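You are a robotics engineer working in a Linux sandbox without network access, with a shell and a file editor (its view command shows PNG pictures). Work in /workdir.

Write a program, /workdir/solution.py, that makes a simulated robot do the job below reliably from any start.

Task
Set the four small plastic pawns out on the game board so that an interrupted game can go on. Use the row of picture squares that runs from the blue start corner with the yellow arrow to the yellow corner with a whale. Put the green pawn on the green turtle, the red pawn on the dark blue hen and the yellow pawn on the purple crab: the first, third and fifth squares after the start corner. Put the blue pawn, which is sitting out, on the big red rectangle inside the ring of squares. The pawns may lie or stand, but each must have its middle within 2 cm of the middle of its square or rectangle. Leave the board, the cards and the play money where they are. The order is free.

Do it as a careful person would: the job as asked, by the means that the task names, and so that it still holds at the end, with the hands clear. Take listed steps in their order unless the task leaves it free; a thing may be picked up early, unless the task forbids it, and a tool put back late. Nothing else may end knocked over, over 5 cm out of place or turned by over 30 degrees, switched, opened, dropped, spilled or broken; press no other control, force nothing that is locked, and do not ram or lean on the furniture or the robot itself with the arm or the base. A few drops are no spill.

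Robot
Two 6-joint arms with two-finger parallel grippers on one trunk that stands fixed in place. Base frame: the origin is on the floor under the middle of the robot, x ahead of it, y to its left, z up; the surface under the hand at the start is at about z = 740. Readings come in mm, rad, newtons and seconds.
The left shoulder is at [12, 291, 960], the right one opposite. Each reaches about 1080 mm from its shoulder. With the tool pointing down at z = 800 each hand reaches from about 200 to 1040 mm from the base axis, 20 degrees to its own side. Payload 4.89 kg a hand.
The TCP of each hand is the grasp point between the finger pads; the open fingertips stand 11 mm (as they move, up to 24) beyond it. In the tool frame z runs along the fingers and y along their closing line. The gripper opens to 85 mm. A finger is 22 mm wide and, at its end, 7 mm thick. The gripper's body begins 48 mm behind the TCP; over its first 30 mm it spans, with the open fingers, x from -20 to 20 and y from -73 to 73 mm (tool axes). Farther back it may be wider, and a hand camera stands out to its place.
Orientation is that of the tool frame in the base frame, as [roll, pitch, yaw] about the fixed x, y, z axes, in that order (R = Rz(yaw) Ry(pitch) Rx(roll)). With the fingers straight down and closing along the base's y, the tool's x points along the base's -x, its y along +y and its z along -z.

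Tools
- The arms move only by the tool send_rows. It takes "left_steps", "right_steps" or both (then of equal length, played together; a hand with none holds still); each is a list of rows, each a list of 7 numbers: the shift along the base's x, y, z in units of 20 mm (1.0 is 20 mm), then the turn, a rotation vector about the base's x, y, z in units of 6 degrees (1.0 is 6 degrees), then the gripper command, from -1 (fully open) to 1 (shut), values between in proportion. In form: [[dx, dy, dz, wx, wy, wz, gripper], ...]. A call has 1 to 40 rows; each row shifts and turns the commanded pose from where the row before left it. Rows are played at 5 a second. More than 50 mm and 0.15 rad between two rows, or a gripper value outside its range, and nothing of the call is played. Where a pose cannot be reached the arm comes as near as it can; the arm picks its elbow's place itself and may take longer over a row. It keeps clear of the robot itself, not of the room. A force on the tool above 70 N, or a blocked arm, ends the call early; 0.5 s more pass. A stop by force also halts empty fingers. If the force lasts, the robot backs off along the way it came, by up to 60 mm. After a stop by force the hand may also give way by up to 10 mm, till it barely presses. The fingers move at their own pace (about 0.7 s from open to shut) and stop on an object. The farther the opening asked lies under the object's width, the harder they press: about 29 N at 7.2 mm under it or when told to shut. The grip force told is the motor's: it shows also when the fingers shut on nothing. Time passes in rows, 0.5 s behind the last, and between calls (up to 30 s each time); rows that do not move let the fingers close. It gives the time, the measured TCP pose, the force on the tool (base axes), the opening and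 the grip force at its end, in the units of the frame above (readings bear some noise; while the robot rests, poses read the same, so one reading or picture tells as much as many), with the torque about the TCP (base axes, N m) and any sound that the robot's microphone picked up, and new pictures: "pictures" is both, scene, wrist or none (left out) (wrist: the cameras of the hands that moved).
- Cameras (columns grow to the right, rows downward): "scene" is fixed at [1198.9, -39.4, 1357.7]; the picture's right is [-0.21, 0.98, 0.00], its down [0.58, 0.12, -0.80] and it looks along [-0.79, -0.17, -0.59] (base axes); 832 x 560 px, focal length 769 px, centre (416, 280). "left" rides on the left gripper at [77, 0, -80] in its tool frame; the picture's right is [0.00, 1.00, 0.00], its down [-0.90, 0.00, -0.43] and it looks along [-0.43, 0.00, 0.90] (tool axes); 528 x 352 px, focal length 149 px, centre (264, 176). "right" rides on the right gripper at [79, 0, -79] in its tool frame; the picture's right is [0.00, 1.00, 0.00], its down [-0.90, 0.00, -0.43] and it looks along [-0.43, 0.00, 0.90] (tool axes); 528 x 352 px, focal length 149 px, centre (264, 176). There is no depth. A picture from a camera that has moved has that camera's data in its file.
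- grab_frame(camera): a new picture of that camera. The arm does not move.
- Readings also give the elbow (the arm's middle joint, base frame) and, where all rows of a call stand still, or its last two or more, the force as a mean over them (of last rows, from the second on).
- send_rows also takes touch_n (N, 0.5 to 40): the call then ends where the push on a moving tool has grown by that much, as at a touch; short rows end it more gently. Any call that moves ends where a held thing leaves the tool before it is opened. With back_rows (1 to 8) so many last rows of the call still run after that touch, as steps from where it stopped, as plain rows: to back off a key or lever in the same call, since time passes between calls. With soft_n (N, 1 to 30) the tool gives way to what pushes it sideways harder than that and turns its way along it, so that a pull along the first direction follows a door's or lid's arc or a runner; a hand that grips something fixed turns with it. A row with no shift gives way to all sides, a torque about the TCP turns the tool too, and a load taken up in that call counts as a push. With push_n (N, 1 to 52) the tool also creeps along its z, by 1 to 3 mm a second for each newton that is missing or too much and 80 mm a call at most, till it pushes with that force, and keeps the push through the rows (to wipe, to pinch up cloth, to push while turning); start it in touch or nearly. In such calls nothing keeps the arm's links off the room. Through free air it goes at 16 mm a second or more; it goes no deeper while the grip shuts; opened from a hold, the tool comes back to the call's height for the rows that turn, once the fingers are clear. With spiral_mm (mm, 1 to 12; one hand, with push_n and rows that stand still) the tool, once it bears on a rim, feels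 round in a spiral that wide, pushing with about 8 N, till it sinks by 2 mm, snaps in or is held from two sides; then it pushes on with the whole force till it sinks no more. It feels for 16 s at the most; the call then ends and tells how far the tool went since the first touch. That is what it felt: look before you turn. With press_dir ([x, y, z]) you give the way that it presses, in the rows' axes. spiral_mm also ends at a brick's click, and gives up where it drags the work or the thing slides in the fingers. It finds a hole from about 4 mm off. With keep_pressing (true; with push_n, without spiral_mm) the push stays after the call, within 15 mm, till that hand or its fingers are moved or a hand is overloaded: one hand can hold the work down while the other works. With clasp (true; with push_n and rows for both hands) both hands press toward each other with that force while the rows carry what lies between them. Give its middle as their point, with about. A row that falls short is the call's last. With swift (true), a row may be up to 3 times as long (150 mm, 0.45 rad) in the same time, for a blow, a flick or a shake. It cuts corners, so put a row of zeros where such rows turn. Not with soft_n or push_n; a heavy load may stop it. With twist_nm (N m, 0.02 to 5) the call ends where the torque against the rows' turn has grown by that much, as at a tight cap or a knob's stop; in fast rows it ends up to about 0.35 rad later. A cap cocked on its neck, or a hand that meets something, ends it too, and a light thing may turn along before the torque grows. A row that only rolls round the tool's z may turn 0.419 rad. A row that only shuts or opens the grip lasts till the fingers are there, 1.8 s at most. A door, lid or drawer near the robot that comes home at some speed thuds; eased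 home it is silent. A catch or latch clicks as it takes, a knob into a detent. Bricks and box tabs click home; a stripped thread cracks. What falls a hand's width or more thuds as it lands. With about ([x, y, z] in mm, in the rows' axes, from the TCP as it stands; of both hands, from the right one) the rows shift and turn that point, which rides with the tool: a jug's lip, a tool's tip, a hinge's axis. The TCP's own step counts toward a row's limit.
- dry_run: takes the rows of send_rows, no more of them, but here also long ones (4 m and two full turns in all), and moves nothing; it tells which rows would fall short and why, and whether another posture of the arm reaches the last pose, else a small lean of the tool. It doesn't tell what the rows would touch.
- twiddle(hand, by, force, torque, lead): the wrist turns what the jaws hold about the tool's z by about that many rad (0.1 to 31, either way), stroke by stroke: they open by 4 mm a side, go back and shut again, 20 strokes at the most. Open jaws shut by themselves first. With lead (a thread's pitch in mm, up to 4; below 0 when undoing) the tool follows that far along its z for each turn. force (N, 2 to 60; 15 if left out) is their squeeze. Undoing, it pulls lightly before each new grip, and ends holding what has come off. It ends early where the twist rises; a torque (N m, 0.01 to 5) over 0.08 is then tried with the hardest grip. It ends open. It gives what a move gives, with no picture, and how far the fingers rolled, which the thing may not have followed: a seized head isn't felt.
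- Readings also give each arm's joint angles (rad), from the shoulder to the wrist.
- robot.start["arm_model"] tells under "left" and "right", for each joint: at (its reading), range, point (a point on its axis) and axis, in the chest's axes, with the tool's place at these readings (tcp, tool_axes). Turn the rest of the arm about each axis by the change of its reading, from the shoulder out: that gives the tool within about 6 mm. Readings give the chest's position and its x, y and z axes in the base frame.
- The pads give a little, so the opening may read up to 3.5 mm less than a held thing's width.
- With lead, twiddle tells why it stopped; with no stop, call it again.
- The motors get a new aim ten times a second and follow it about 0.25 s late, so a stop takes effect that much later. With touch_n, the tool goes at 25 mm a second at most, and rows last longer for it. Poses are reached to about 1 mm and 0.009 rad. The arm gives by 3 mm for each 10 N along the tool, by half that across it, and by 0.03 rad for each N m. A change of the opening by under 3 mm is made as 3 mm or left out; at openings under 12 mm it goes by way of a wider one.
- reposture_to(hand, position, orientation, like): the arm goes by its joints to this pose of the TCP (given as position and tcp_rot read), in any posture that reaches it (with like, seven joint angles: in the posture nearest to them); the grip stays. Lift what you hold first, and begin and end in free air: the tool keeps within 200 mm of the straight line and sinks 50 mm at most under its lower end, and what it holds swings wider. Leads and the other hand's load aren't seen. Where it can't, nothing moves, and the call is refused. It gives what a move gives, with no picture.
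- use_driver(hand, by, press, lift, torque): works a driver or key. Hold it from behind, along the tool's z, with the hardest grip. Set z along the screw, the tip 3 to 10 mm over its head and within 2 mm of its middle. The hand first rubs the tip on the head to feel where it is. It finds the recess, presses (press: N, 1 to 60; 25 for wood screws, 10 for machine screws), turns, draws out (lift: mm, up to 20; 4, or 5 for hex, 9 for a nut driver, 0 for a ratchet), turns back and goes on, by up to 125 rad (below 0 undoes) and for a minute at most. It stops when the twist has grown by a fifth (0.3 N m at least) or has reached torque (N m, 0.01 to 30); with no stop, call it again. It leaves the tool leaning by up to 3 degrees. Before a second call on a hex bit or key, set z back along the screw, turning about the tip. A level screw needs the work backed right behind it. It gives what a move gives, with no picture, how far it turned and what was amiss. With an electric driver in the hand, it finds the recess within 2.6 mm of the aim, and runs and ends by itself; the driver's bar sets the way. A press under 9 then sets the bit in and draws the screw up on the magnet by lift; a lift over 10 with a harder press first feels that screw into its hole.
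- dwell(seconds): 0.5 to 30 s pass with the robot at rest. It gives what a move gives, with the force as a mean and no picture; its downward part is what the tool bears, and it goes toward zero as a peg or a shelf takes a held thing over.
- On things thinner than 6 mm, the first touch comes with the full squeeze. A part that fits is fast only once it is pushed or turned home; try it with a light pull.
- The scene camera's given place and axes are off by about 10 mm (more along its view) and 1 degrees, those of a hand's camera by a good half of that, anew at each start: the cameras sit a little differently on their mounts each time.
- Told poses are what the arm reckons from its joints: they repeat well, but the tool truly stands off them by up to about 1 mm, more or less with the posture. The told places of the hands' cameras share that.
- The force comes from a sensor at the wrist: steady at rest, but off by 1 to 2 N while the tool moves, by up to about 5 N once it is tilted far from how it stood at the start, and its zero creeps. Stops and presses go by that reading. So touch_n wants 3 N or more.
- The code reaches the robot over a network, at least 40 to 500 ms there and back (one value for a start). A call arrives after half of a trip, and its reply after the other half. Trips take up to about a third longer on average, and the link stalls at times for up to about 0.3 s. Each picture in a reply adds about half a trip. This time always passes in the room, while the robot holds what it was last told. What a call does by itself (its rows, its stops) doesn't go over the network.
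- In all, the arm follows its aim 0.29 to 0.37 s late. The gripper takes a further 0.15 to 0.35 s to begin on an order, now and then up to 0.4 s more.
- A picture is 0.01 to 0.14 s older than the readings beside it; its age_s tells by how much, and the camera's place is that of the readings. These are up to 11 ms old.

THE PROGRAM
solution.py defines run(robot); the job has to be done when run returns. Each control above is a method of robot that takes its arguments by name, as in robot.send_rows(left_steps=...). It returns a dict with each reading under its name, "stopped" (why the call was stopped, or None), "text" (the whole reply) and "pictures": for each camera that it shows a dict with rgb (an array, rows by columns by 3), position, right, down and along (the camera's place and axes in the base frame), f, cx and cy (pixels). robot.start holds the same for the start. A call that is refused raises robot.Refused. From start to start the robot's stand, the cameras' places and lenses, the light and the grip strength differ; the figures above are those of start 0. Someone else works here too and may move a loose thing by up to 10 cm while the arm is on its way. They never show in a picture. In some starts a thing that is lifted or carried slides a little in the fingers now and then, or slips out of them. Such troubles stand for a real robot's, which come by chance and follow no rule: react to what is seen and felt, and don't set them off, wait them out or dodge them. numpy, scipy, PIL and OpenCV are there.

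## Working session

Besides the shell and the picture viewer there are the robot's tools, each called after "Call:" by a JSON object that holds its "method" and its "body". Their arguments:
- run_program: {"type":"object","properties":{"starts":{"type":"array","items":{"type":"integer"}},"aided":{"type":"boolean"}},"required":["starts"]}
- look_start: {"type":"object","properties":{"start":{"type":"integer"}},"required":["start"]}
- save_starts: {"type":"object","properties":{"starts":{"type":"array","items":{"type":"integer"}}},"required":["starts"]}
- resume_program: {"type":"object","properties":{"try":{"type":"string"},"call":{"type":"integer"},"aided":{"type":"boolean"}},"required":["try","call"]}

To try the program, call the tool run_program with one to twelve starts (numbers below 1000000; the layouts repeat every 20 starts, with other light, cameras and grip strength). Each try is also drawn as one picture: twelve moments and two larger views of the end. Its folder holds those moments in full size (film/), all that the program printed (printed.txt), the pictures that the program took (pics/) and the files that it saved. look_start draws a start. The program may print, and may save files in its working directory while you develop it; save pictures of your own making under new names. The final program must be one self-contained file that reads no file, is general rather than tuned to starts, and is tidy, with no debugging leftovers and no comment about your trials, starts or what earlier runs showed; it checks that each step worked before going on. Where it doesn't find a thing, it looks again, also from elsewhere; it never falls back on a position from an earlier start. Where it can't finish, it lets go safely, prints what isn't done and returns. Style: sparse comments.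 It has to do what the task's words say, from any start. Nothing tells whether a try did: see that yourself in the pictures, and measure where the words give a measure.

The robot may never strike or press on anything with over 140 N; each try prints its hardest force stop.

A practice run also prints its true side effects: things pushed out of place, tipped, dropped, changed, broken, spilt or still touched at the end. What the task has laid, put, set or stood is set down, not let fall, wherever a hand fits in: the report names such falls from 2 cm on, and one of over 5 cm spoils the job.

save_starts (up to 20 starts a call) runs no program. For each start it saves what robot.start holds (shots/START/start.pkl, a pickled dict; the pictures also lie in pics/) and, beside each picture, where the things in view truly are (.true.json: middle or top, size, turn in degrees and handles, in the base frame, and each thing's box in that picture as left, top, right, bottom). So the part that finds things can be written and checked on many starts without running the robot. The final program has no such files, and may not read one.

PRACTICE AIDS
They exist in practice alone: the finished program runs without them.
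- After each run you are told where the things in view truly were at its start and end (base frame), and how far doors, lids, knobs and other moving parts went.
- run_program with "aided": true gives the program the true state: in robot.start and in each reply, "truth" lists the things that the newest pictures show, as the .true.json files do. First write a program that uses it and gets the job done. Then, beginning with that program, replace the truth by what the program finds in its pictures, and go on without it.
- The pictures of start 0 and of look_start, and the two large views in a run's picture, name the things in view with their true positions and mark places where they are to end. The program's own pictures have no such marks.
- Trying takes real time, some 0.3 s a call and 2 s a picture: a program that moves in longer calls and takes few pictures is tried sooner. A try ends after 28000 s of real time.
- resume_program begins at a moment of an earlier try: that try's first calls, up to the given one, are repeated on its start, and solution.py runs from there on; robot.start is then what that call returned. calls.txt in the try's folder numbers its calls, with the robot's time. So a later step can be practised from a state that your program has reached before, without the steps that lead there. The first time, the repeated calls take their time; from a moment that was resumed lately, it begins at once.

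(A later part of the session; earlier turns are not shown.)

Call:
{"method": "run_program", "body": {"starts": [21,22,24,25,27,28,29,30]}}

```text
start 21: the program ran to its end; ended at 167 s after 96 calls; force stops 0; side effects: none; picture: runs/007_start21/film.png
truly, at the start (base frame, mm): green pawn middle [755.0, -422.0, 745.0], turned -90.0 degrees; turtle square top [545.0, -177.0, 741.0], turned -90.0 degrees; red pawn middle [630.0, -307.0, 745.0], turned -90.0 degrees; dark blue hen square top [545.0, -96.0, 741.0], turned -90.0 degrees; yellow pawn middle [805.0, -322.0, 745.0], turned -90.0 degrees; purple crab square top [545.0, -12.0, 741.0], turned -90.0 degrees; blue pawn middle [685.0, -362.0, 745.0], turned -90.0 degrees; red card field top [659.0, -125.0, 741.0], turned -90.0 degrees; game board middle [670.0, -51.0, 741.0], its own corners [[511.0, 150.0, 740.0], [511.0, -251.0, 743.0], [830.0, -251.0, 746.0], [830.0, 149.0, 749.0]], 100% lying open; rule leaflet middle [582.0, -513.0, 740.0], its own corners [[639.0, -560.0, 740.0], [639.0, -548.0, 741.0], [522.0, -543.0, 741.0], [521.0, -554.0, 741.0]], 56% lying open; yellow-backed silver whale card middle [454.0, 3.0, 746.0], its own corners [[417.0, 27.0, 746.0], [420.0, -23.0, 746.0], [490.0, -20.0, 746.0], [487.0, 30.0, 746.0]], 100% lying open; yellow-backed red crane card middle [453.0, 2.0, 745.0], its own corners [[417.0, 26.0, 745.0], [418.0, -24.0, 745.0], [488.0, -21.0, 745.0], [487.0, 29.0, 745.0]], 100% lying open; yellow-backed starfish card middle [456.0, -3.0, 742.0], its own corners [[422.0, 24.0, 742.0], [421.0, -26.0, 742.0], [491.0, -29.0, 742.0], [492.0, 21.0, 742.0]], 100% lying open; yellow-backed golden moth card middle [451.0, 3.0, 744.0], its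 own corners [[414.0, 27.0, 744.0], [417.0, -23.0, 744.0], [487.0, -20.0, 744.0], [484.0, 30.0, 744.0]], 100% lying open; yellow-backed speckled hen card middle [451.0, 0.0, 744.0], its own corners [[416.0, 25.0, 744.0], [417.0, -25.0, 744.0], [487.0, -24.0, 744.0], [486.0, 26.0, 744.0]], 100% lying open; yellow-backed dark blue hen card middle [455.0, -4.0, 741.0], its own corners [[422.0, 24.0, 741.0], [419.0, -26.0, 741.0], [489.0, -31.0, 741.0], [492.0, 19.0, 741.0]], 100% lying open
truly, at the end (base frame, mm): green pawn middle [548.0, -180.0, 746.0], turned -175.0 degrees; turtle square top [545.0, -176.0, 741.0], turned -90.0 degrees; red pawn middle [546.0, -97.0, 746.0], turned -86.0 degrees; dark blue hen square top [546.0, -96.0, 741.0], turned -90.0 degrees; yellow pawn middle [546.0, -12.0, 746.0], turned 3.0 degrees; purple crab square top [546.0, -11.0, 741.0], turned -90.0 degrees; blue pawn middle [659.0, -126.0, 746.0], turned -75.0 degrees; red card field top [659.0, -124.0, 741.0], turned -90.0 degrees; game board middle [671.0, -50.0, 741.0], its own corners [[512.0, 150.0, 740.0], [511.0, -251.0, 743.0], [830.0, -251.0, 746.0], [830.0, 150.0, 749.0]], 100% lying open; blue-backed brown snail card middle [457.0, -106.0, 744.0], its own corners [[417.0, -91.0, 744.0], [430.0, -139.0, 744.0], [498.0, -121.0, 744.0], [485.0, -73.0, 744.0]], 100% lying open; blue-backed golden pheasant card middle [457.0, -103.0, 745.0], its own corners [[419.0, -83.0, 745.0], [426.0, -133.0, 745.0], [495.0, -123.0, 745.0], [488.0, -73.0, 745.0]], 100% lying open; blue-backed green carp card middle [457.0, -98.0, 745.0], its own corners [[421.0, -75.0, 745.0], [424.0, -125.0, 745.0], [494.0, -121.0, 745.0], [491.0, -71.0, 745.0]], 100% lying open; blue-backed grey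 heron card middle [457.0, -94.0, 744.0], its own corners [[426.0, -64.0, 744.0], [419.0, -114.0, 744.0], [489.0, -124.0, 744.0], [496.0, -74.0, 744.0]], 100% lying open; blue-backed golden carp card middle [454.0, -102.0, 746.0], its own corners [[416.0, -84.0, 746.0], [424.0, -133.0, 746.0], [493.0, -121.0, 746.0], [485.0, -71.0, 746.0]], 100% lying open; blue-backed green snail card middle [455.0, -92.0, 742.0], its own corners [[422.0, -65.0, 742.0], [419.0, -115.0, 742.0], [489.0, -119.0, 742.0], [492.0, -70.0, 742.0]], 100% lying open; blue-backed yellow fish card middle [453.0, -109.0, 742.0], its own corners [[415.0, -89.0, 742.0], [422.0, -139.0, 742.0], [492.0, -129.0, 742.0], [485.0, -79.0, 742.0]], 100% lying open
yellow pawn: 0.4 mm from the middle of its place
red pawn: 1.9 mm from the middle of its place
green pawn, trying again: stopped in row 6 (right hand): the held thing left the tool; the commanded pose is now the measured one
green pawn: 1.1 mm from the middle of its place
blue pawn: 1.2 mm from the middle of its place
yellow pawn: 2.0 mm from the middle of its place
red pawn: 2.2 mm from the middle of its place
green pawn: 3.8 mm from the middle of its place
blue pawn: 1.2 mm from the middle of its place
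All four pawns are in place.

start 22: the program ran to its end; ended at 158 s after 81 calls; force stops 0; side effects: none; picture: runs/007_start22/film.png
truly, at the start (base frame, mm): green pawn middle [755.0, -372.0, 745.0], turned -90.0 degrees; turtle square top [545.0, -126.0, 741.0], turned -90.0 degrees; red pawn middle [630.0, -257.0, 745.0], turned -90.0 degrees; dark blue hen square top [545.0, -46.0, 741.0], turned -90.0 degrees; yellow pawn middle [805.0, -272.0, 745.0], turned -90.0 degrees; purple crab square top [545.0, 39.0, 741.0], turned -90.0 degrees; blue pawn middle [685.0, -312.0, 745.0], turned -90.0 degrees; red card field top [659.0, -74.0, 741.0], turned -90.0 degrees; game board middle [671.0, -1.0, 741.0], its own corners [[511.0, 200.0, 740.0], [511.0, -201.0, 743.0], [830.0, -201.0, 746.0], [830.0, 200.0, 749.0]], 100% lying open; yellow-backed silver whale card middle [453.0, 53.0, 746.0], its own corners [[417.0, 77.0, 746.0], [420.0, 27.0, 746.0], [490.0, 30.0, 746.0], [487.0, 80.0, 746.0]], 100% lying open; yellow-backed starfish card middle [456.0, 48.0, 742.0], its own corners [[422.0, 74.0, 742.0], [421.0, 24.0, 742.0], [491.0, 21.0, 742.0], [492.0, 71.0, 742.0]], 100% lying open; yellow-backed red crane card middle [452.0, 52.0, 745.0], its own corners [[417.0, 76.0, 745.0], [418.0, 26.0, 745.0], [488.0, 29.0, 745.0], [487.0, 79.0, 745.0]], 100% lying open; yellow-backed dark blue hen card middle [455.0, 47.0, 741.0], its own corners [[422.0, 74.0, 741.0], [419.0, 24.0, 741.0], [489.0, 19.0, 741.0], [492.0, 69.0, 741.0]], 100% lying open; yellow-backed speckled hen card middle [451.0, 51.0, 744.0], its own corners [[416.0, 75.0, 744.0], [417.0, 25.0, 744.0], [487.0, 26.0, 744.0], [486.0, 76.0, 744.0]], 100% lying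 open; yellow-backed golden moth card middle [450.0, 54.0, 744.0], its own corners [[414.0, 77.0, 744.0], [417.0, 27.0, 744.0], [487.0, 30.0, 744.0], [484.0, 80.0, 744.0]], 100% lying open; blue-backed grey heron card middle [458.0, -44.0, 744.0], its own corners [[426.0, -14.0, 744.0], [419.0, -64.0, 744.0], [489.0, -74.0, 744.0], [496.0, -24.0, 744.0]], 100% lying open
truly, at the end (base frame, mm): green pawn middle [546.0, -136.0, 746.0], turned -14.0 degrees; turtle square top [545.0, -126.0, 741.0], turned -90.0 degrees; red pawn middle [546.0, -46.0, 746.0], turned -91.0 degrees; dark blue hen square top [545.0, -46.0, 741.0], turned -90.0 degrees; yellow pawn middle [544.0, 38.0, 746.0], turned -85.0 degrees; purple crab square top [545.0, 39.0, 741.0], turned -90.0 degrees; blue pawn middle [658.0, -75.0, 746.0], turned -74.0 degrees; red card field top [659.0, -74.0, 741.0], turned -90.0 degrees; game board middle [671.0, 0.0, 741.0], its own corners [[511.0, 200.0, 740.0], [511.0, -201.0, 743.0], [830.0, -201.0, 746.0], [830.0, 200.0, 749.0]], 100% lying open; crumb middle [870.0, -67.0, 741.0], turned -90.0 degrees; blue-backed brown snail card middle [458.0, -56.0, 744.0], its own corners [[417.0, -41.0, 744.0], [430.0, -89.0, 744.0], [498.0, -71.0, 744.0], [485.0, -23.0, 744.0]], 100% lying open; blue-backed golden pheasant card middle [457.0, -53.0, 745.0], its own corners [[419.0, -33.0, 745.0], [426.0, -83.0, 745.0], [495.0, -73.0, 745.0], [488.0, -23.0, 745.0]], 100% lying open; blue-backed green carp card middle [458.0, -48.0, 745.0], its own corners [[421.0, -25.0, 745.0], [424.0, -75.0, 745.0], [494.0, -71.0, 745.0], [491.0, -21.0, 745.0]], 100% lying open; blue-backed grey heron card middle [458.0, -44.0, 744.0], its own corners [[426.0, -14.0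, 744.0], [419.0, -64.0, 744.0], [489.0, -74.0, 744.0], [496.0, -24.0, 744.0]], 100% lying open; blue-backed golden carp card middle [455.0, -52.0, 746.0], its own corners [[416.0, -33.0, 746.0], [424.0, -83.0, 746.0], [493.0, -71.0, 746.0], [485.0, -21.0, 746.0]], 100% lying open; blue-backed green snail card middle [456.0, -42.0, 742.0], its own corners [[422.0, -15.0, 742.0], [419.0, -64.0, 742.0], [489.0, -69.0, 742.0], [492.0, -20.0, 742.0]], 100% lying open
yellow pawn: 0.4 mm from the middle of its place
red pawn: 1.6 mm from the middle of its place
green pawn: 0.6 mm from the middle of its place
blue pawn: 0.5 mm from the middle of its place
yellow pawn: 1.6 mm from the middle of its place
red pawn: 1.5 mm from the middle of its place
green pawn: 9.4 mm from the middle of its place
blue pawn: 0.6 mm from the middle of its place
All four pawns are in place.

start 24: the program ran to its end; ended at 259 s after 126 calls; force stops 0; side effects: none; picture: runs/007_start24/film.png
truly, at the start (base frame, mm): green pawn middle [755.0, -422.0, 745.0], turned -90.0 degrees; turtle square top [545.0, -176.0, 741.0], turned -90.0 degrees; red pawn middle [630.0, -307.0, 745.0], turned -90.0 degrees; dark blue hen square top [545.0, -96.0, 741.0], turned -90.0 degrees; yellow pawn middle [805.0, -322.0, 745.0], turned -90.0 degrees; purple crab square top [545.0, -11.0, 741.0], turned -90.0 degrees; blue pawn middle [685.0, -362.0, 745.0], turned -90.0 degrees; red card field top [659.0, -124.0, 741.0], turned -90.0 degrees; purple play note middle [446.0, -390.0, 742.0], its own corners [[407.0, -400.0, 742.0], [477.0, -415.0, 743.0], [485.0, -380.0, 742.0], [415.0, -365.0, 744.0]], 100% lying open; game bank's top purple play note middle [444.0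, -393.0, 742.0], its own corners [[407.0, -409.0, 742.0], [479.0, -413.0, 744.0], [481.0, -377.0, 743.0], [409.0, -373.0, 744.0]], 100% lying open; purple play note middle [443.0, -394.0, 741.0], its own corners [[409.0, -415.0, 742.0], [480.0, -409.0, 742.0], [477.0, -373.0, 741.0], [406.0, -379.0, 742.0]], 100% lying open; blue play note middle [525.0, -330.0, 742.0], its own corners [[485.0, -332.0, 742.0], [551.0, -361.0, 744.0], [565.0, -328.0, 742.0], [499.0, -299.0, 745.0]], 100% lying open; purple play note middle [440.0, -388.0, 740.0], its own corners [[402.0, -402.0, 741.0], [474.0, -410.0, 741.0], [478.0, -374.0, 741.0], [406.0, -366.0, 741.0]], 100% lying open; blue play note middle [447.0, -333.0, 742.0], its own corners [[408.0, -341.0, 742.0], [477.0, -360.0, 743.0], [486.0, -325.0, 743.0], [417.0, -306.0, 743.0]], 100% lying open; blue play note middle [524.0, -316.0, 741.0], its own corners [[487.0, -331.0, 742.0], [558.0, -337.0, 742.0], [562.0, -301.0, 741.0], [490.0, -295.0, 745.0]], 100% lying open; game bank's top blue play note middle [443.0, -317.0, 743.0], its own corners [[406.0, -334.0, 744.0], [478.0, -336.0, 743.0], [480.0, -300.0, 743.0], [408.0, -298.0, 744.0]], 100% lying open
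truly, at the end (base frame, mm): green pawn middle [546.0, -176.0, 746.0], turned -76.0 degrees; turtle square top [546.0, -176.0, 741.0], turned -90.0 degrees; red pawn middle [546.0, -96.0, 746.0], turned -87.0 degrees; dark blue hen square top [546.0, -96.0, 741.0], turned -90.0 degrees; yellow pawn middle [545.0, -12.0, 746.0], turned -135.0 degrees; purple crab square top [546.0, -11.0, 741.0], turned -90.0 degrees; blue pawn middle [658.0, -123.0, 746.0], turned -110.0 degrees; red card field top [660.0, -124.0, 741.0], turned -90.0 degrees; game board middle [671.0, -50.0, 741.0], its own corners [[511.0, 150.0, 740.0], [512.0, -251.0, 743.0], [830.0, -250.0, 746.0], [830.0, 150.0, 749.0]], 100% lying open; blue-backed brown snail card middle [458.0, -106.0, 744.0], its own corners [[417.0, -91.0, 744.0], [430.0, -139.0, 744.0], [498.0, -121.0, 744.0], [485.0, -73.0, 744.0]], 100% lying open; blue-backed golden pheasant card middle [457.0, -103.0, 745.0], its own corners [[419.0, -83.0, 745.0], [426.0, -133.0, 745.0], [495.0, -123.0, 745.0], [488.0, -73.0, 745.0]], 100% lying open; blue-backed green carp card middle [458.0, -98.0, 745.0], its own corners [[421.0, -75.0, 745.0], [424.0, -125.0, 745.0], [494.0, -121.0, 745.0], [491.0, -71.0, 745.0]], 100% lying open; blue-backed grey heron card middle [458.0, -94.0, 744.0], its own corners [[426.0, -64.0, 744.0], [419.0, -114.0, 744.0], [489.0, -124.0, 744.0], [496.0, -74.0, 744.0]], 100% lying open; blue-backed golden carp card middle [455.0, -102.0, 746.0], its own corners [[416.0, -83.0, 746.0], [424.0, -133.0, 746.0], [493.0, -121.0, 746.0], [485.0, -71.0, 746.0]], 100% lying open; blue-backed red beetle card middle [456.0, -107.0, 743.0], its own corners [[416.0, -90.0, 743.0], [426.0, -139.0, 743.0], [495.0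, -124.0, 743.0], [485.0, -75.0, 743.0]], 100% lying open; blue-backed green snail card middle [456.0, -92.0, 742.0], its own corners [[422.0, -65.0, 742.0], [419.0, -114.0, 742.0], [489.0, -119.0, 742.0], [492.0, -70.0, 742.0]], 100% lying open
truly, parts that move: game box lid turns from 0 (shut) to 150 (open) degrees: -0 at the start, -0 to -0 on the way, -0 at the end
yellow pawn, trying again: it is no longer under the hand
yellow pawn: 1.7 mm from the middle of its place
red pawn: 1.5 mm from the middle of its place
green pawn: 1.7 mm from the middle of its place
blue pawn: 1.5 mm from the middle of its place
yellow pawn: 1.5 mm from the middle of its place
red pawn: 1.8 mm from the middle of its place
green pawn: 1.3 mm from the middle of its place
blue pawn: 1.6 mm from the middle of its place
All four pawns are in place.

start 25: the program ran to its end; ended at 157 s after 81 calls; force stops 0; side effects: none; picture: runs/007_start25/film.png
truly, at the start (base frame, mm): green pawn middle [755.0, -372.0, 745.0], turned -90.0 degrees; turtle square top [545.0, -127.0, 741.0], turned -90.0 degrees; red pawn middle [630.0, -257.0, 745.0], turned -90.0 degrees; dark blue hen square top [545.0, -46.0, 741.0], turned -90.0 degrees; yellow pawn middle [805.0, -272.0, 745.0], turned -90.0 degrees; purple crab square top [545.0, 38.0, 741.0], turned -90.0 degrees; blue pawn middle [685.0, -312.0, 745.0], turned -90.0 degrees; red card field top [659.0, -75.0, 741.0], turned -90.0 degrees; yellow house token middle [489.0, -496.0, 746.0], turned -116.0 degrees; green house token middle [490.0, -498.0, 745.0], turned -21.0 degrees; red house token middle [493.0, -497.0, 744.0], turned -38.0 degrees; purple house token middle [506.0, -500.0, 740.0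], turned -43.0 degrees; red house token middle [502.0, -505.0, 741.0], turned -110.0 degrees; yellow house token middle [483.0, -491.0, 741.0], turned -146.0 degrees; green house token middle [485.0, -487.0, 740.0], turned -135.0 degrees; rule leaflet middle [582.0, -463.0, 740.0], its own corners [[639.0, -510.0, 740.0], [639.0, -498.0, 741.0], [522.0, -493.0, 741.0], [521.0, -504.0, 741.0]], 56% lying open
truly, at the end (base frame, mm): green pawn middle [542.0, -128.0, 746.0], turned -84.0 degrees; turtle square top [546.0, -126.0, 741.0], turned -90.0 degrees; red pawn middle [546.0, -47.0, 746.0], turned -89.0 degrees; dark blue hen square top [546.0, -46.0, 741.0], turned -90.0 degrees; yellow pawn middle [546.0, 39.0, 746.0], turned -93.0 degrees; purple crab square top [546.0, 39.0, 741.0], turned -90.0 degrees; blue pawn middle [658.0, -74.0, 746.0], turned -115.0 degrees; red card field top [659.0, -74.0, 741.0], turned -90.0 degrees; game board middle [671.0, 0.0, 741.0], its own corners [[511.0, 200.0, 740.0], [511.0, -201.0, 743.0], [830.0, -201.0, 746.0], [830.0, 200.0, 749.0]], 100% lying open; blue-backed brown snail card middle [457.0, -56.0, 744.0], its own corners [[417.0, -41.0, 744.0], [430.0, -89.0, 744.0], [498.0, -71.0, 744.0], [485.0, -23.0, 744.0]], 100% lying open; blue-backed golden pheasant card middle [457.0, -53.0, 745.0], its own corners [[419.0, -33.0, 745.0], [426.0, -83.0, 745.0], [495.0, -73.0, 745.0], [488.0, -23.0, 745.0]], 100% lying open; blue-backed green carp card middle [457.0, -48.0, 745.0], its own corners [[421.0, -25.0, 745.0], [424.0, -75.0, 745.0], [494.0, -71.0, 745.0], [491.0, -21.0, 745.0]], 100% lying open; blue-backed grey heron card middle [457.0, -44.0, 744.0], its own corners [[426.0, -14.0, 744.0], [419.0, -64.0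, 744.0], [489.0, -74.0, 744.0], [496.0, -24.0, 744.0]], 100% lying open; blue-backed golden carp card middle [454.0, -52.0, 746.0], its own corners [[416.0, -34.0, 746.0], [424.0, -83.0, 746.0], [493.0, -71.0, 746.0], [485.0, -21.0, 746.0]], 100% lying open; blue-backed red beetle card middle [455.0, -57.0, 743.0], its own corners [[416.0, -40.0, 743.0], [426.0, -89.0, 743.0], [495.0, -74.0, 743.0], [485.0, -25.0, 743.0]], 100% lying open; blue-backed yellow fish card middle [453.0, -59.0, 742.0], its own corners [[415.0, -39.0, 742.0], [422.0, -89.0, 742.0], [492.0, -79.0, 742.0], [485.0, -29.0, 742.0]], 100% lying open
yellow pawn: 1.2 mm from the middle of its place
red pawn: 1.8 mm from the middle of its place
green pawn: 1.2 mm from the middle of its place
blue pawn: 0.5 mm from the middle of its place
yellow pawn: 1.5 mm from the middle of its place
red pawn: 2.1 mm from the middle of its place
green pawn: 2.4 mm from the middle of its place
blue pawn: 0.6 mm from the middle of its place
All four pawns are in place.

start 27: the program ran to its end; ended at 163 s after 81 calls; force stops 0; side effects: none; picture: runs/007_start27/film.png
truly, at the start (base frame, mm): green pawn middle [755.0, -422.0, 745.0], turned -90.0 degrees; turtle square top [545.0, -176.0, 741.0], turned -90.0 degrees; red pawn middle [630.0, -307.0, 745.0], turned -90.0 degrees; dark blue hen square top [545.0, -96.0, 741.0], turned -90.0 degrees; yellow pawn middle [805.0, -322.0, 745.0], turned -90.0 degrees; purple crab square top [545.0, -11.0, 741.0], turned -90.0 degrees; blue pawn middle [685.0, -362.0, 745.0], turned -90.0 degrees; red card field top [659.0, -124.0, 741.0], turned -90.0 degrees; yellow house token middle [489.0, -546.0, 746.0], turned -116.0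 degrees; red house token middle [493.0, -547.0, 744.0], turned -38.0 degrees; rule leaflet middle [582.0, -513.0, 740.0], its own corners [[639.0, -559.0, 740.0], [640.0, -548.0, 741.0], [522.0, -543.0, 741.0], [521.0, -554.0, 741.0]], 56% lying open; purple house token middle [506.0, -550.0, 740.0], turned -43.0 degrees; red house token middle [502.0, -555.0, 741.0], turned -110.0 degrees; yellow house token middle [483.0, -541.0, 741.0], turned -146.0 degrees; green house token middle [485.0, -537.0, 740.0], turned -135.0 degrees; red house token middle [486.0, -560.0, 740.0], turned 148.0 degrees
truly, at the end (base frame, mm): green pawn middle [544.0, -177.0, 746.0], turned -73.0 degrees; turtle square top [545.0, -176.0, 741.0], turned -90.0 degrees; red pawn middle [545.0, -95.0, 746.0], turned -94.0 degrees; dark blue hen square top [545.0, -96.0, 741.0], turned -90.0 degrees; yellow pawn middle [546.0, -10.0, 746.0], turned -88.0 degrees; purple crab square top [545.0, -11.0, 741.0], turned -90.0 degrees; blue pawn middle [658.0, -124.0, 746.0], turned -58.0 degrees; red card field top [659.0, -124.0, 741.0], turned -90.0 degrees; game board middle [671.0, -50.0, 741.0], its own corners [[511.0, 150.0, 740.0], [511.0, -251.0, 743.0], [830.0, -251.0, 746.0], [830.0, 150.0, 749.0]], 100% lying open; blue-backed brown snail card middle [458.0, -106.0, 744.0], its own corners [[417.0, -91.0, 744.0], [430.0, -139.0, 744.0], [498.0, -121.0, 744.0], [485.0, -73.0, 744.0]], 100% lying open; blue-backed golden pheasant card middle [457.0, -103.0, 745.0], its own corners [[419.0, -83.0, 745.0], [426.0, -133.0, 745.0], [495.0, -123.0, 745.0], [488.0, -73.0, 745.0]], 100% lying open; blue-backed green carp card middle [458.0, -98.0, 745.0], its own corners [[421.0, -75.0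, 745.0], [424.0, -125.0, 745.0], [494.0, -121.0, 745.0], [491.0, -71.0, 745.0]], 100% lying open; blue-backed grey heron card middle [458.0, -94.0, 744.0], its own corners [[426.0, -64.0, 744.0], [419.0, -114.0, 744.0], [489.0, -124.0, 744.0], [496.0, -74.0, 744.0]], 100% lying open; blue-backed golden carp card middle [455.0, -102.0, 746.0], its own corners [[416.0, -83.0, 746.0], [424.0, -133.0, 746.0], [493.0, -121.0, 746.0], [485.0, -71.0, 746.0]], 100% lying open; blue-backed green snail card middle [456.0, -92.0, 742.0], its own corners [[422.0, -65.0, 742.0], [419.0, -114.0, 742.0], [489.0, -119.0, 742.0], [492.0, -70.0, 742.0]], 100% lying open; blue-backed yellow fish card middle [454.0, -109.0, 742.0], its own corners [[415.0, -89.0, 742.0], [422.0, -139.0, 742.0], [492.0, -129.0, 742.0], [485.0, -79.0, 742.0]], 100% lying open
yellow pawn: 1.7 mm from the middle of its place
red pawn: 0.4 mm from the middle of its place
green pawn: 1.3 mm from the middle of its place
blue pawn: 0.8 mm from the middle of its place
yellow pawn: 2.3 mm from the middle of its place
red pawn: 0.8 mm from the middle of its place
green pawn: 0.9 mm from the middle of its place
blue pawn: 0.8 mm from the middle of its place
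All four pawns are in place.

start 28: the program ran to its end; ended at 246 s after 121 calls; force stops 0; side effects: none; picture: runs/007_start28/film.png
truly, at the start (base frame, mm): green pawn middle [755.0, -372.0, 745.0], turned -90.0 degrees; turtle square top [545.0, -127.0, 741.0], turned -90.0 degrees; red pawn middle [630.0, -257.0, 745.0], turned -90.0 degrees; dark blue hen square top [545.0, -46.0, 741.0], turned -90.0 degrees; yellow pawn middle [805.0, -272.0, 745.0], turned -90.0 degrees; purple crab square top [545.0, 38.0, 741.0], turned -90.0 degrees; blue pawn middle [685.0, -312.0, 745.0], turned -90.0 degrees; red card field top [659.0, -75.0, 741.0], turned -90.0 degrees; yellow house token middle [489.0, -496.0, 746.0], turned -116.0 degrees; red house token middle [493.0, -497.0, 744.0], turned -38.0 degrees; red house token middle [502.0, -505.0, 741.0], turned -110.0 degrees; purple house token middle [506.0, -500.0, 740.0], turned -43.0 degrees; yellow house token middle [483.0, -491.0, 741.0], turned -146.0 degrees; green house token middle [485.0, -487.0, 740.0], turned -135.0 degrees; rule leaflet middle [582.0, -463.0, 740.0], its own corners [[639.0, -510.0, 740.0], [639.0, -498.0, 741.0], [522.0, -493.0, 741.0], [521.0, -504.0, 741.0]], 56% lying open; red house token middle [486.0, -510.0, 740.0], turned 148.0 degrees
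truly, at the end (base frame, mm): green pawn middle [545.0, -126.0, 746.0], turned -134.0 degrees; turtle square top [545.0, -127.0, 741.0], turned -90.0 degrees; red pawn middle [544.0, -45.0, 746.0], turned -93.0 degrees; dark blue hen square top [545.0, -46.0, 741.0], turned -90.0 degrees; yellow pawn middle [544.0, 40.0, 746.0], turned -116.0 degrees; purple crab square top [545.0, 38.0, 741.0], turned -90.0 degrees; blue pawn middle [658.0, -73.0, 746.0], turned -107.0 degrees; red card field top [659.0, -75.0, 741.0], turned -90.0 degrees; game board middle [670.0, -1.0, 741.0], its own corners [[511.0, 200.0, 740.0], [511.0, -201.0, 743.0], [829.0, -201.0, 746.0], [830.0, 199.0, 749.0]], 100% lying open; blue-backed brown snail card middle [457.0, -56.0, 744.0], its own corners [[417.0, -41.0, 744.0], [430.0, -89.0, 744.0], [498.0, -71.0, 744.0], [485.0, -23.0, 744.0]], 100% lying open; blue-backed golden pheasant card middle [457.0, -53.0, 745.0], its own corners [[419.0, -33.0, 745.0], [426.0, -83.0, 745.0], [495.0, -73.0, 745.0], [488.0, -23.0, 745.0]], 100% lying open; blue-backed green carp card middle [457.0, -48.0, 745.0], its own corners [[421.0, -25.0, 745.0], [424.0, -75.0, 745.0], [494.0, -71.0, 745.0], [491.0, -21.0, 745.0]], 100% lying open; blue-backed grey heron card middle [457.0, -44.0, 744.0], its own corners [[426.0, -14.0, 744.0], [419.0, -64.0, 744.0], [489.0, -74.0, 744.0], [496.0, -24.0, 744.0]], 100% lying open; blue-backed golden carp card middle [454.0, -52.0, 746.0], its own corners [[416.0, -34.0, 746.0], [424.0, -83.0, 746.0], [493.0, -71.0, 746.0], [485.0, -21.0, 746.0]], 100% lying open; blue-backed green snail card middle [455.0, -42.0, 742.0], its own corners [[422.0, -15.0, 742.0], [419.0, -65.0, 742.0], [489.0, -69.0, 742.0], [492.0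, -20.0, 742.0]], 100% lying open; blue-backed yellow fish card middle [453.0, -59.0, 742.0], its own corners [[415.0, -39.0, 742.0], [422.0, -89.0, 742.0], [492.0, -79.0, 742.0], [485.0, -29.0, 742.0]], 100% lying open
yellow pawn: 1.1 mm from the middle of its place
red pawn: 1.3 mm from the middle of its place
green pawn: 0.4 mm from the middle of its place
blue pawn: 1.6 mm from the middle of its place
yellow pawn: 1.5 mm from the middle of its place
red pawn: 1.2 mm from the middle of its place
green pawn: 1.1 mm from the middle of its place
blue pawn: 1.5 mm from the middle of its place
All four pawns are in place.

start 29: the program ran to its end; ended at 194 s after 91 calls; force stops 0; side effects: none; picture: runs/007_start29/film.png
truly, at the start (base frame, mm): green pawn middle [705.0, -372.0, 745.0], turned -90.0 degrees; turtle square top [495.0, -126.0, 741.0], turned -90.0 degrees; red pawn middle [580.0, -257.0, 745.0], turned -90.0 degrees; dark blue hen square top [495.0, -46.0, 741.0], turned -90.0 degrees; yellow pawn middle [755.0, -272.0, 745.0], turned -90.0 degrees; purple crab square top [495.0, 39.0, 741.0], turned -90.0 degrees; blue pawn middle [635.0, -312.0, 745.0], turned -90.0 degrees; red card field top [609.0, -74.0, 741.0], turned -90.0 degrees; game board middle [621.0, -1.0, 741.0], its own corners [[461.0, 200.0, 740.0], [461.0, -201.0, 743.0], [780.0, -201.0, 746.0], [780.0, 200.0, 749.0]], 100% lying open; rule leaflet middle [532.0, -463.0, 740.0], its own corners [[589.0, -509.0, 740.0], [590.0, -498.0, 741.0], [472.0, -493.0, 741.0], [471.0, -504.0, 741.0]], 56% lying open; game bank's top pink play note middle [393.0, -400.0, 742.0], its own corners [[356.0, -414.0, 744.0], [427.0, -422.0, 743.0], [431.0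, -386.0, 743.0], [359.0, -378.0, 743.0]], 100% lying open; pink play note middle [394.0, -396.0, 742.0], its own corners [[359.0, -415.0, 743.0], [431.0, -413.0, 743.0], [429.0, -377.0, 743.0], [357.0, -379.0, 742.0]], 100% lying open; pink play note middle [392.0, -402.0, 741.0], its own corners [[353.0, -412.0, 742.0], [423.0, -427.0, 741.0], [431.0, -392.0, 742.0], [361.0, -377.0, 741.0]], 100% lying open; yellow house token middle [439.0, -496.0, 746.0], turned -116.0 degrees; pink play note middle [386.0, -398.0, 740.0], its own corners [[349.0, -415.0, 742.0], [421.0, -417.0, 740.0], [423.0, -381.0, 741.0], [351.0, -379.0, 741.0]], 100% lying open; green house token middle [435.0, -487.0, 740.0], turned -135.0 degrees
truly, at the end (base frame, mm): green pawn middle [492.0, -124.0, 746.0], turned -87.0 degrees; turtle square top [496.0, -127.0, 741.0], turned -90.0 degrees; red pawn middle [495.0, -46.0, 746.0], turned -9.0 degrees; dark blue hen square top [495.0, -46.0, 741.0], turned -90.0 degrees; yellow pawn middle [496.0, 37.0, 746.0], turned -87.0 degrees; purple crab square top [495.0, 39.0, 741.0], turned -90.0 degrees; blue pawn middle [608.0, -76.0, 746.0], turned -69.0 degrees; red card field top [609.0, -75.0, 741.0], turned -90.0 degrees; game board middle [621.0, 0.0, 741.0], its own corners [[461.0, 200.0, 740.0], [462.0, -201.0, 743.0], [780.0, -200.0, 746.0], [780.0, 200.0, 749.0]], 100% lying open; blue-backed brown snail card middle [408.0, -56.0, 744.0], its own corners [[367.0, -41.0, 744.0], [380.0, -89.0, 744.0], [448.0, -71.0, 744.0], [435.0, -23.0, 744.0]], 100% lying open; blue-backed golden pheasant card middle [407.0, -53.0, 745.0], its own corners [[369.0, -33.0, 745.0], [376.0, -83.0, 745.0], [445.0, -73.0, 745.0], [438.0, -23.0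, 745.0]], 100% lying open; blue-backed green carp card middle [408.0, -48.0, 745.0], its own corners [[371.0, -25.0, 745.0], [374.0, -75.0, 745.0], [444.0, -71.0, 745.0], [441.0, -21.0, 745.0]], 100% lying open; blue-backed grey heron card middle [408.0, -44.0, 744.0], its own corners [[376.0, -14.0, 744.0], [369.0, -64.0, 744.0], [439.0, -74.0, 744.0], [446.0, -24.0, 744.0]], 100% lying open; blue-backed golden carp card middle [405.0, -52.0, 746.0], its own corners [[366.0, -33.0, 746.0], [374.0, -83.0, 746.0], [443.0, -71.0, 746.0], [435.0, -21.0, 746.0]], 100% lying open; blue-backed yellow fish card middle [404.0, -59.0, 742.0], its own corners [[365.0, -39.0, 742.0], [372.0, -89.0, 742.0], [442.0, -79.0, 742.0], [435.0, -29.0, 742.0]], 100% lying open; blue play note middle [472.0, -252.0, 741.0], its own corners [[442.0, -279.0, 741.0], [512.0, -259.0, 741.0], [502.0, -225.0, 742.0], [432.0, -245.0, 741.0]], 100% lying open
yellow pawn: 1.7 mm from the middle of its place
red pawn, trying again: it is no longer under the hand
red pawn: 0.6 mm from the middle of its place
green pawn: 0.9 mm from the middle of its place
blue pawn: 1.2 mm from the middle of its place
yellow pawn: 1.8 mm from the middle of its place
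red pawn: 1.2 mm from the middle of its place
green pawn: 3.0 mm from the middle of its place
blue pawn: 1.3 mm from the middle of its place
All four pawns are in place.

start 30: the program ran to its end; ended at 168 s after 91 calls; force stops 0; side effects: none; picture: runs/007_start30/film.png
truly, at the start (base frame, mm): green pawn middle [755.0, -422.0, 745.0], turned -90.0 degrees; turtle square top [545.0, -176.0, 741.0], turned -90.0 degrees; red pawn middle [630.0, -307.0, 745.0], turned -90.0 degrees; dark blue hen square top [545.0, -96.0, 741.0], turned -90.0 degrees; yellow pawn middle [805.0, -322.0, 745.0], turned -90.0 degrees; purple crab square top [545.0, -11.0, 741.0], turned -90.0 degrees; blue pawn middle [685.0, -362.0, 745.0], turned -90.0 degrees; red card field top [659.0, -124.0, 741.0], turned -90.0 degrees; rule leaflet middle [582.0, -513.0, 740.0], its own corners [[639.0, -559.0, 740.0], [640.0, -548.0, 741.0], [522.0, -543.0, 741.0], [521.0, -554.0, 741.0]], 56% lying open; purple house token middle [506.0, -550.0, 740.0], turned -43.0 degrees; red house token middle [502.0, -555.0, 741.0], turned -110.0 degrees; yellow house token middle [489.0, -546.0, 746.0], turned -116.0 degrees; red house token middle [493.0, -547.0, 744.0], turned -38.0 degrees; game board middle [671.0, -51.0, 741.0], its own corners [[511.0, 150.0, 740.0], [511.0, -251.0, 743.0], [830.0, -251.0, 746.0], [830.0, 150.0, 749.0]], 100% lying open; yellow house token middle [483.0, -541.0, 741.0], turned -146.0 degrees; green house token middle [485.0, -537.0, 740.0], turned -135.0 degrees
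truly, at the end (base frame, mm): green pawn middle [544.0, -178.0, 746.0], turned -92.0 degrees; turtle square top [545.0, -176.0, 741.0], turned -90.0 degrees; red pawn middle [545.0, -97.0, 746.0], turned -90.0 degrees; dark blue hen square top [545.0, -96.0, 741.0], turned -90.0 degrees; yellow pawn middle [545.0, -13.0, 746.0], turned 20.0 degrees; purple crab square top [546.0, -11.0, 741.0], turned -90.0 degrees; blue pawn middle [658.0, -125.0, 747.0], turned -78.0 degrees; red card field top [659.0, -124.0, 741.0], turned -90.0 degrees; game board middle [671.0, -50.0, 741.0], its own corners [[512.0, 150.0, 740.0], [511.0, -250.0, 743.0], [830.0, -251.0, 746.0], [830.0, 149.0, 749.0]], 100% lying open; blue-backed brown snail card middle [458.0, -106.0, 744.0], its own corners [[417.0, -91.0, 744.0], [430.0, -139.0, 744.0], [498.0, -121.0, 744.0], [485.0, -73.0, 744.0]], 100% lying open; blue-backed golden pheasant card middle [457.0, -103.0, 745.0], its own corners [[419.0, -83.0, 745.0], [426.0, -133.0, 745.0], [495.0, -123.0, 745.0], [488.0, -73.0, 745.0]], 100% lying open; blue-backed green carp card middle [458.0, -98.0, 745.0], its own corners [[421.0, -75.0, 745.0], [424.0, -125.0, 745.0], [494.0, -121.0, 745.0], [491.0, -71.0, 745.0]], 100% lying open; blue-backed grey heron card middle [458.0, -94.0, 744.0], its own corners [[426.0, -64.0, 744.0], [419.0, -114.0, 744.0], [489.0, -124.0, 744.0], [496.0, -74.0, 744.0]], 100% lying open; blue-backed golden carp card middle [455.0, -102.0, 746.0], its own corners [[416.0, -83.0, 746.0], [424.0, -133.0, 746.0], [493.0, -121.0, 746.0], [485.0, -71.0, 746.0]], 100% lying open; blue-backed green snail card middle [456.0, -92.0, 742.0], its own corners [[422.0, -65.0, 742.0], [419.0, -114.0, 742.0], [489.0, -119.0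, 742.0], [492.0, -70.0, 742.0]], 100% lying open; blue-backed yellow fish card middle [454.0, -109.0, 742.0], its own corners [[415.0, -89.0, 742.0], [422.0, -139.0, 742.0], [492.0, -129.0, 742.0], [485.0, -79.0, 742.0]], 100% lying open
yellow pawn, trying again: it is no longer under the hand
yellow pawn: 0.2 mm from the middle of its place
red pawn: 1.3 mm from the middle of its place
green pawn: 1.4 mm from the middle of its place
blue pawn: 0.5 mm from the middle of its place
yellow pawn: 1.4 mm from the middle of its place
red pawn: 1.4 mm from the middle of its place
green pawn: 1.4 mm from the middle of its place
blue pawn: 0.9 mm from the middle of its place
All four pawns are in place.
```

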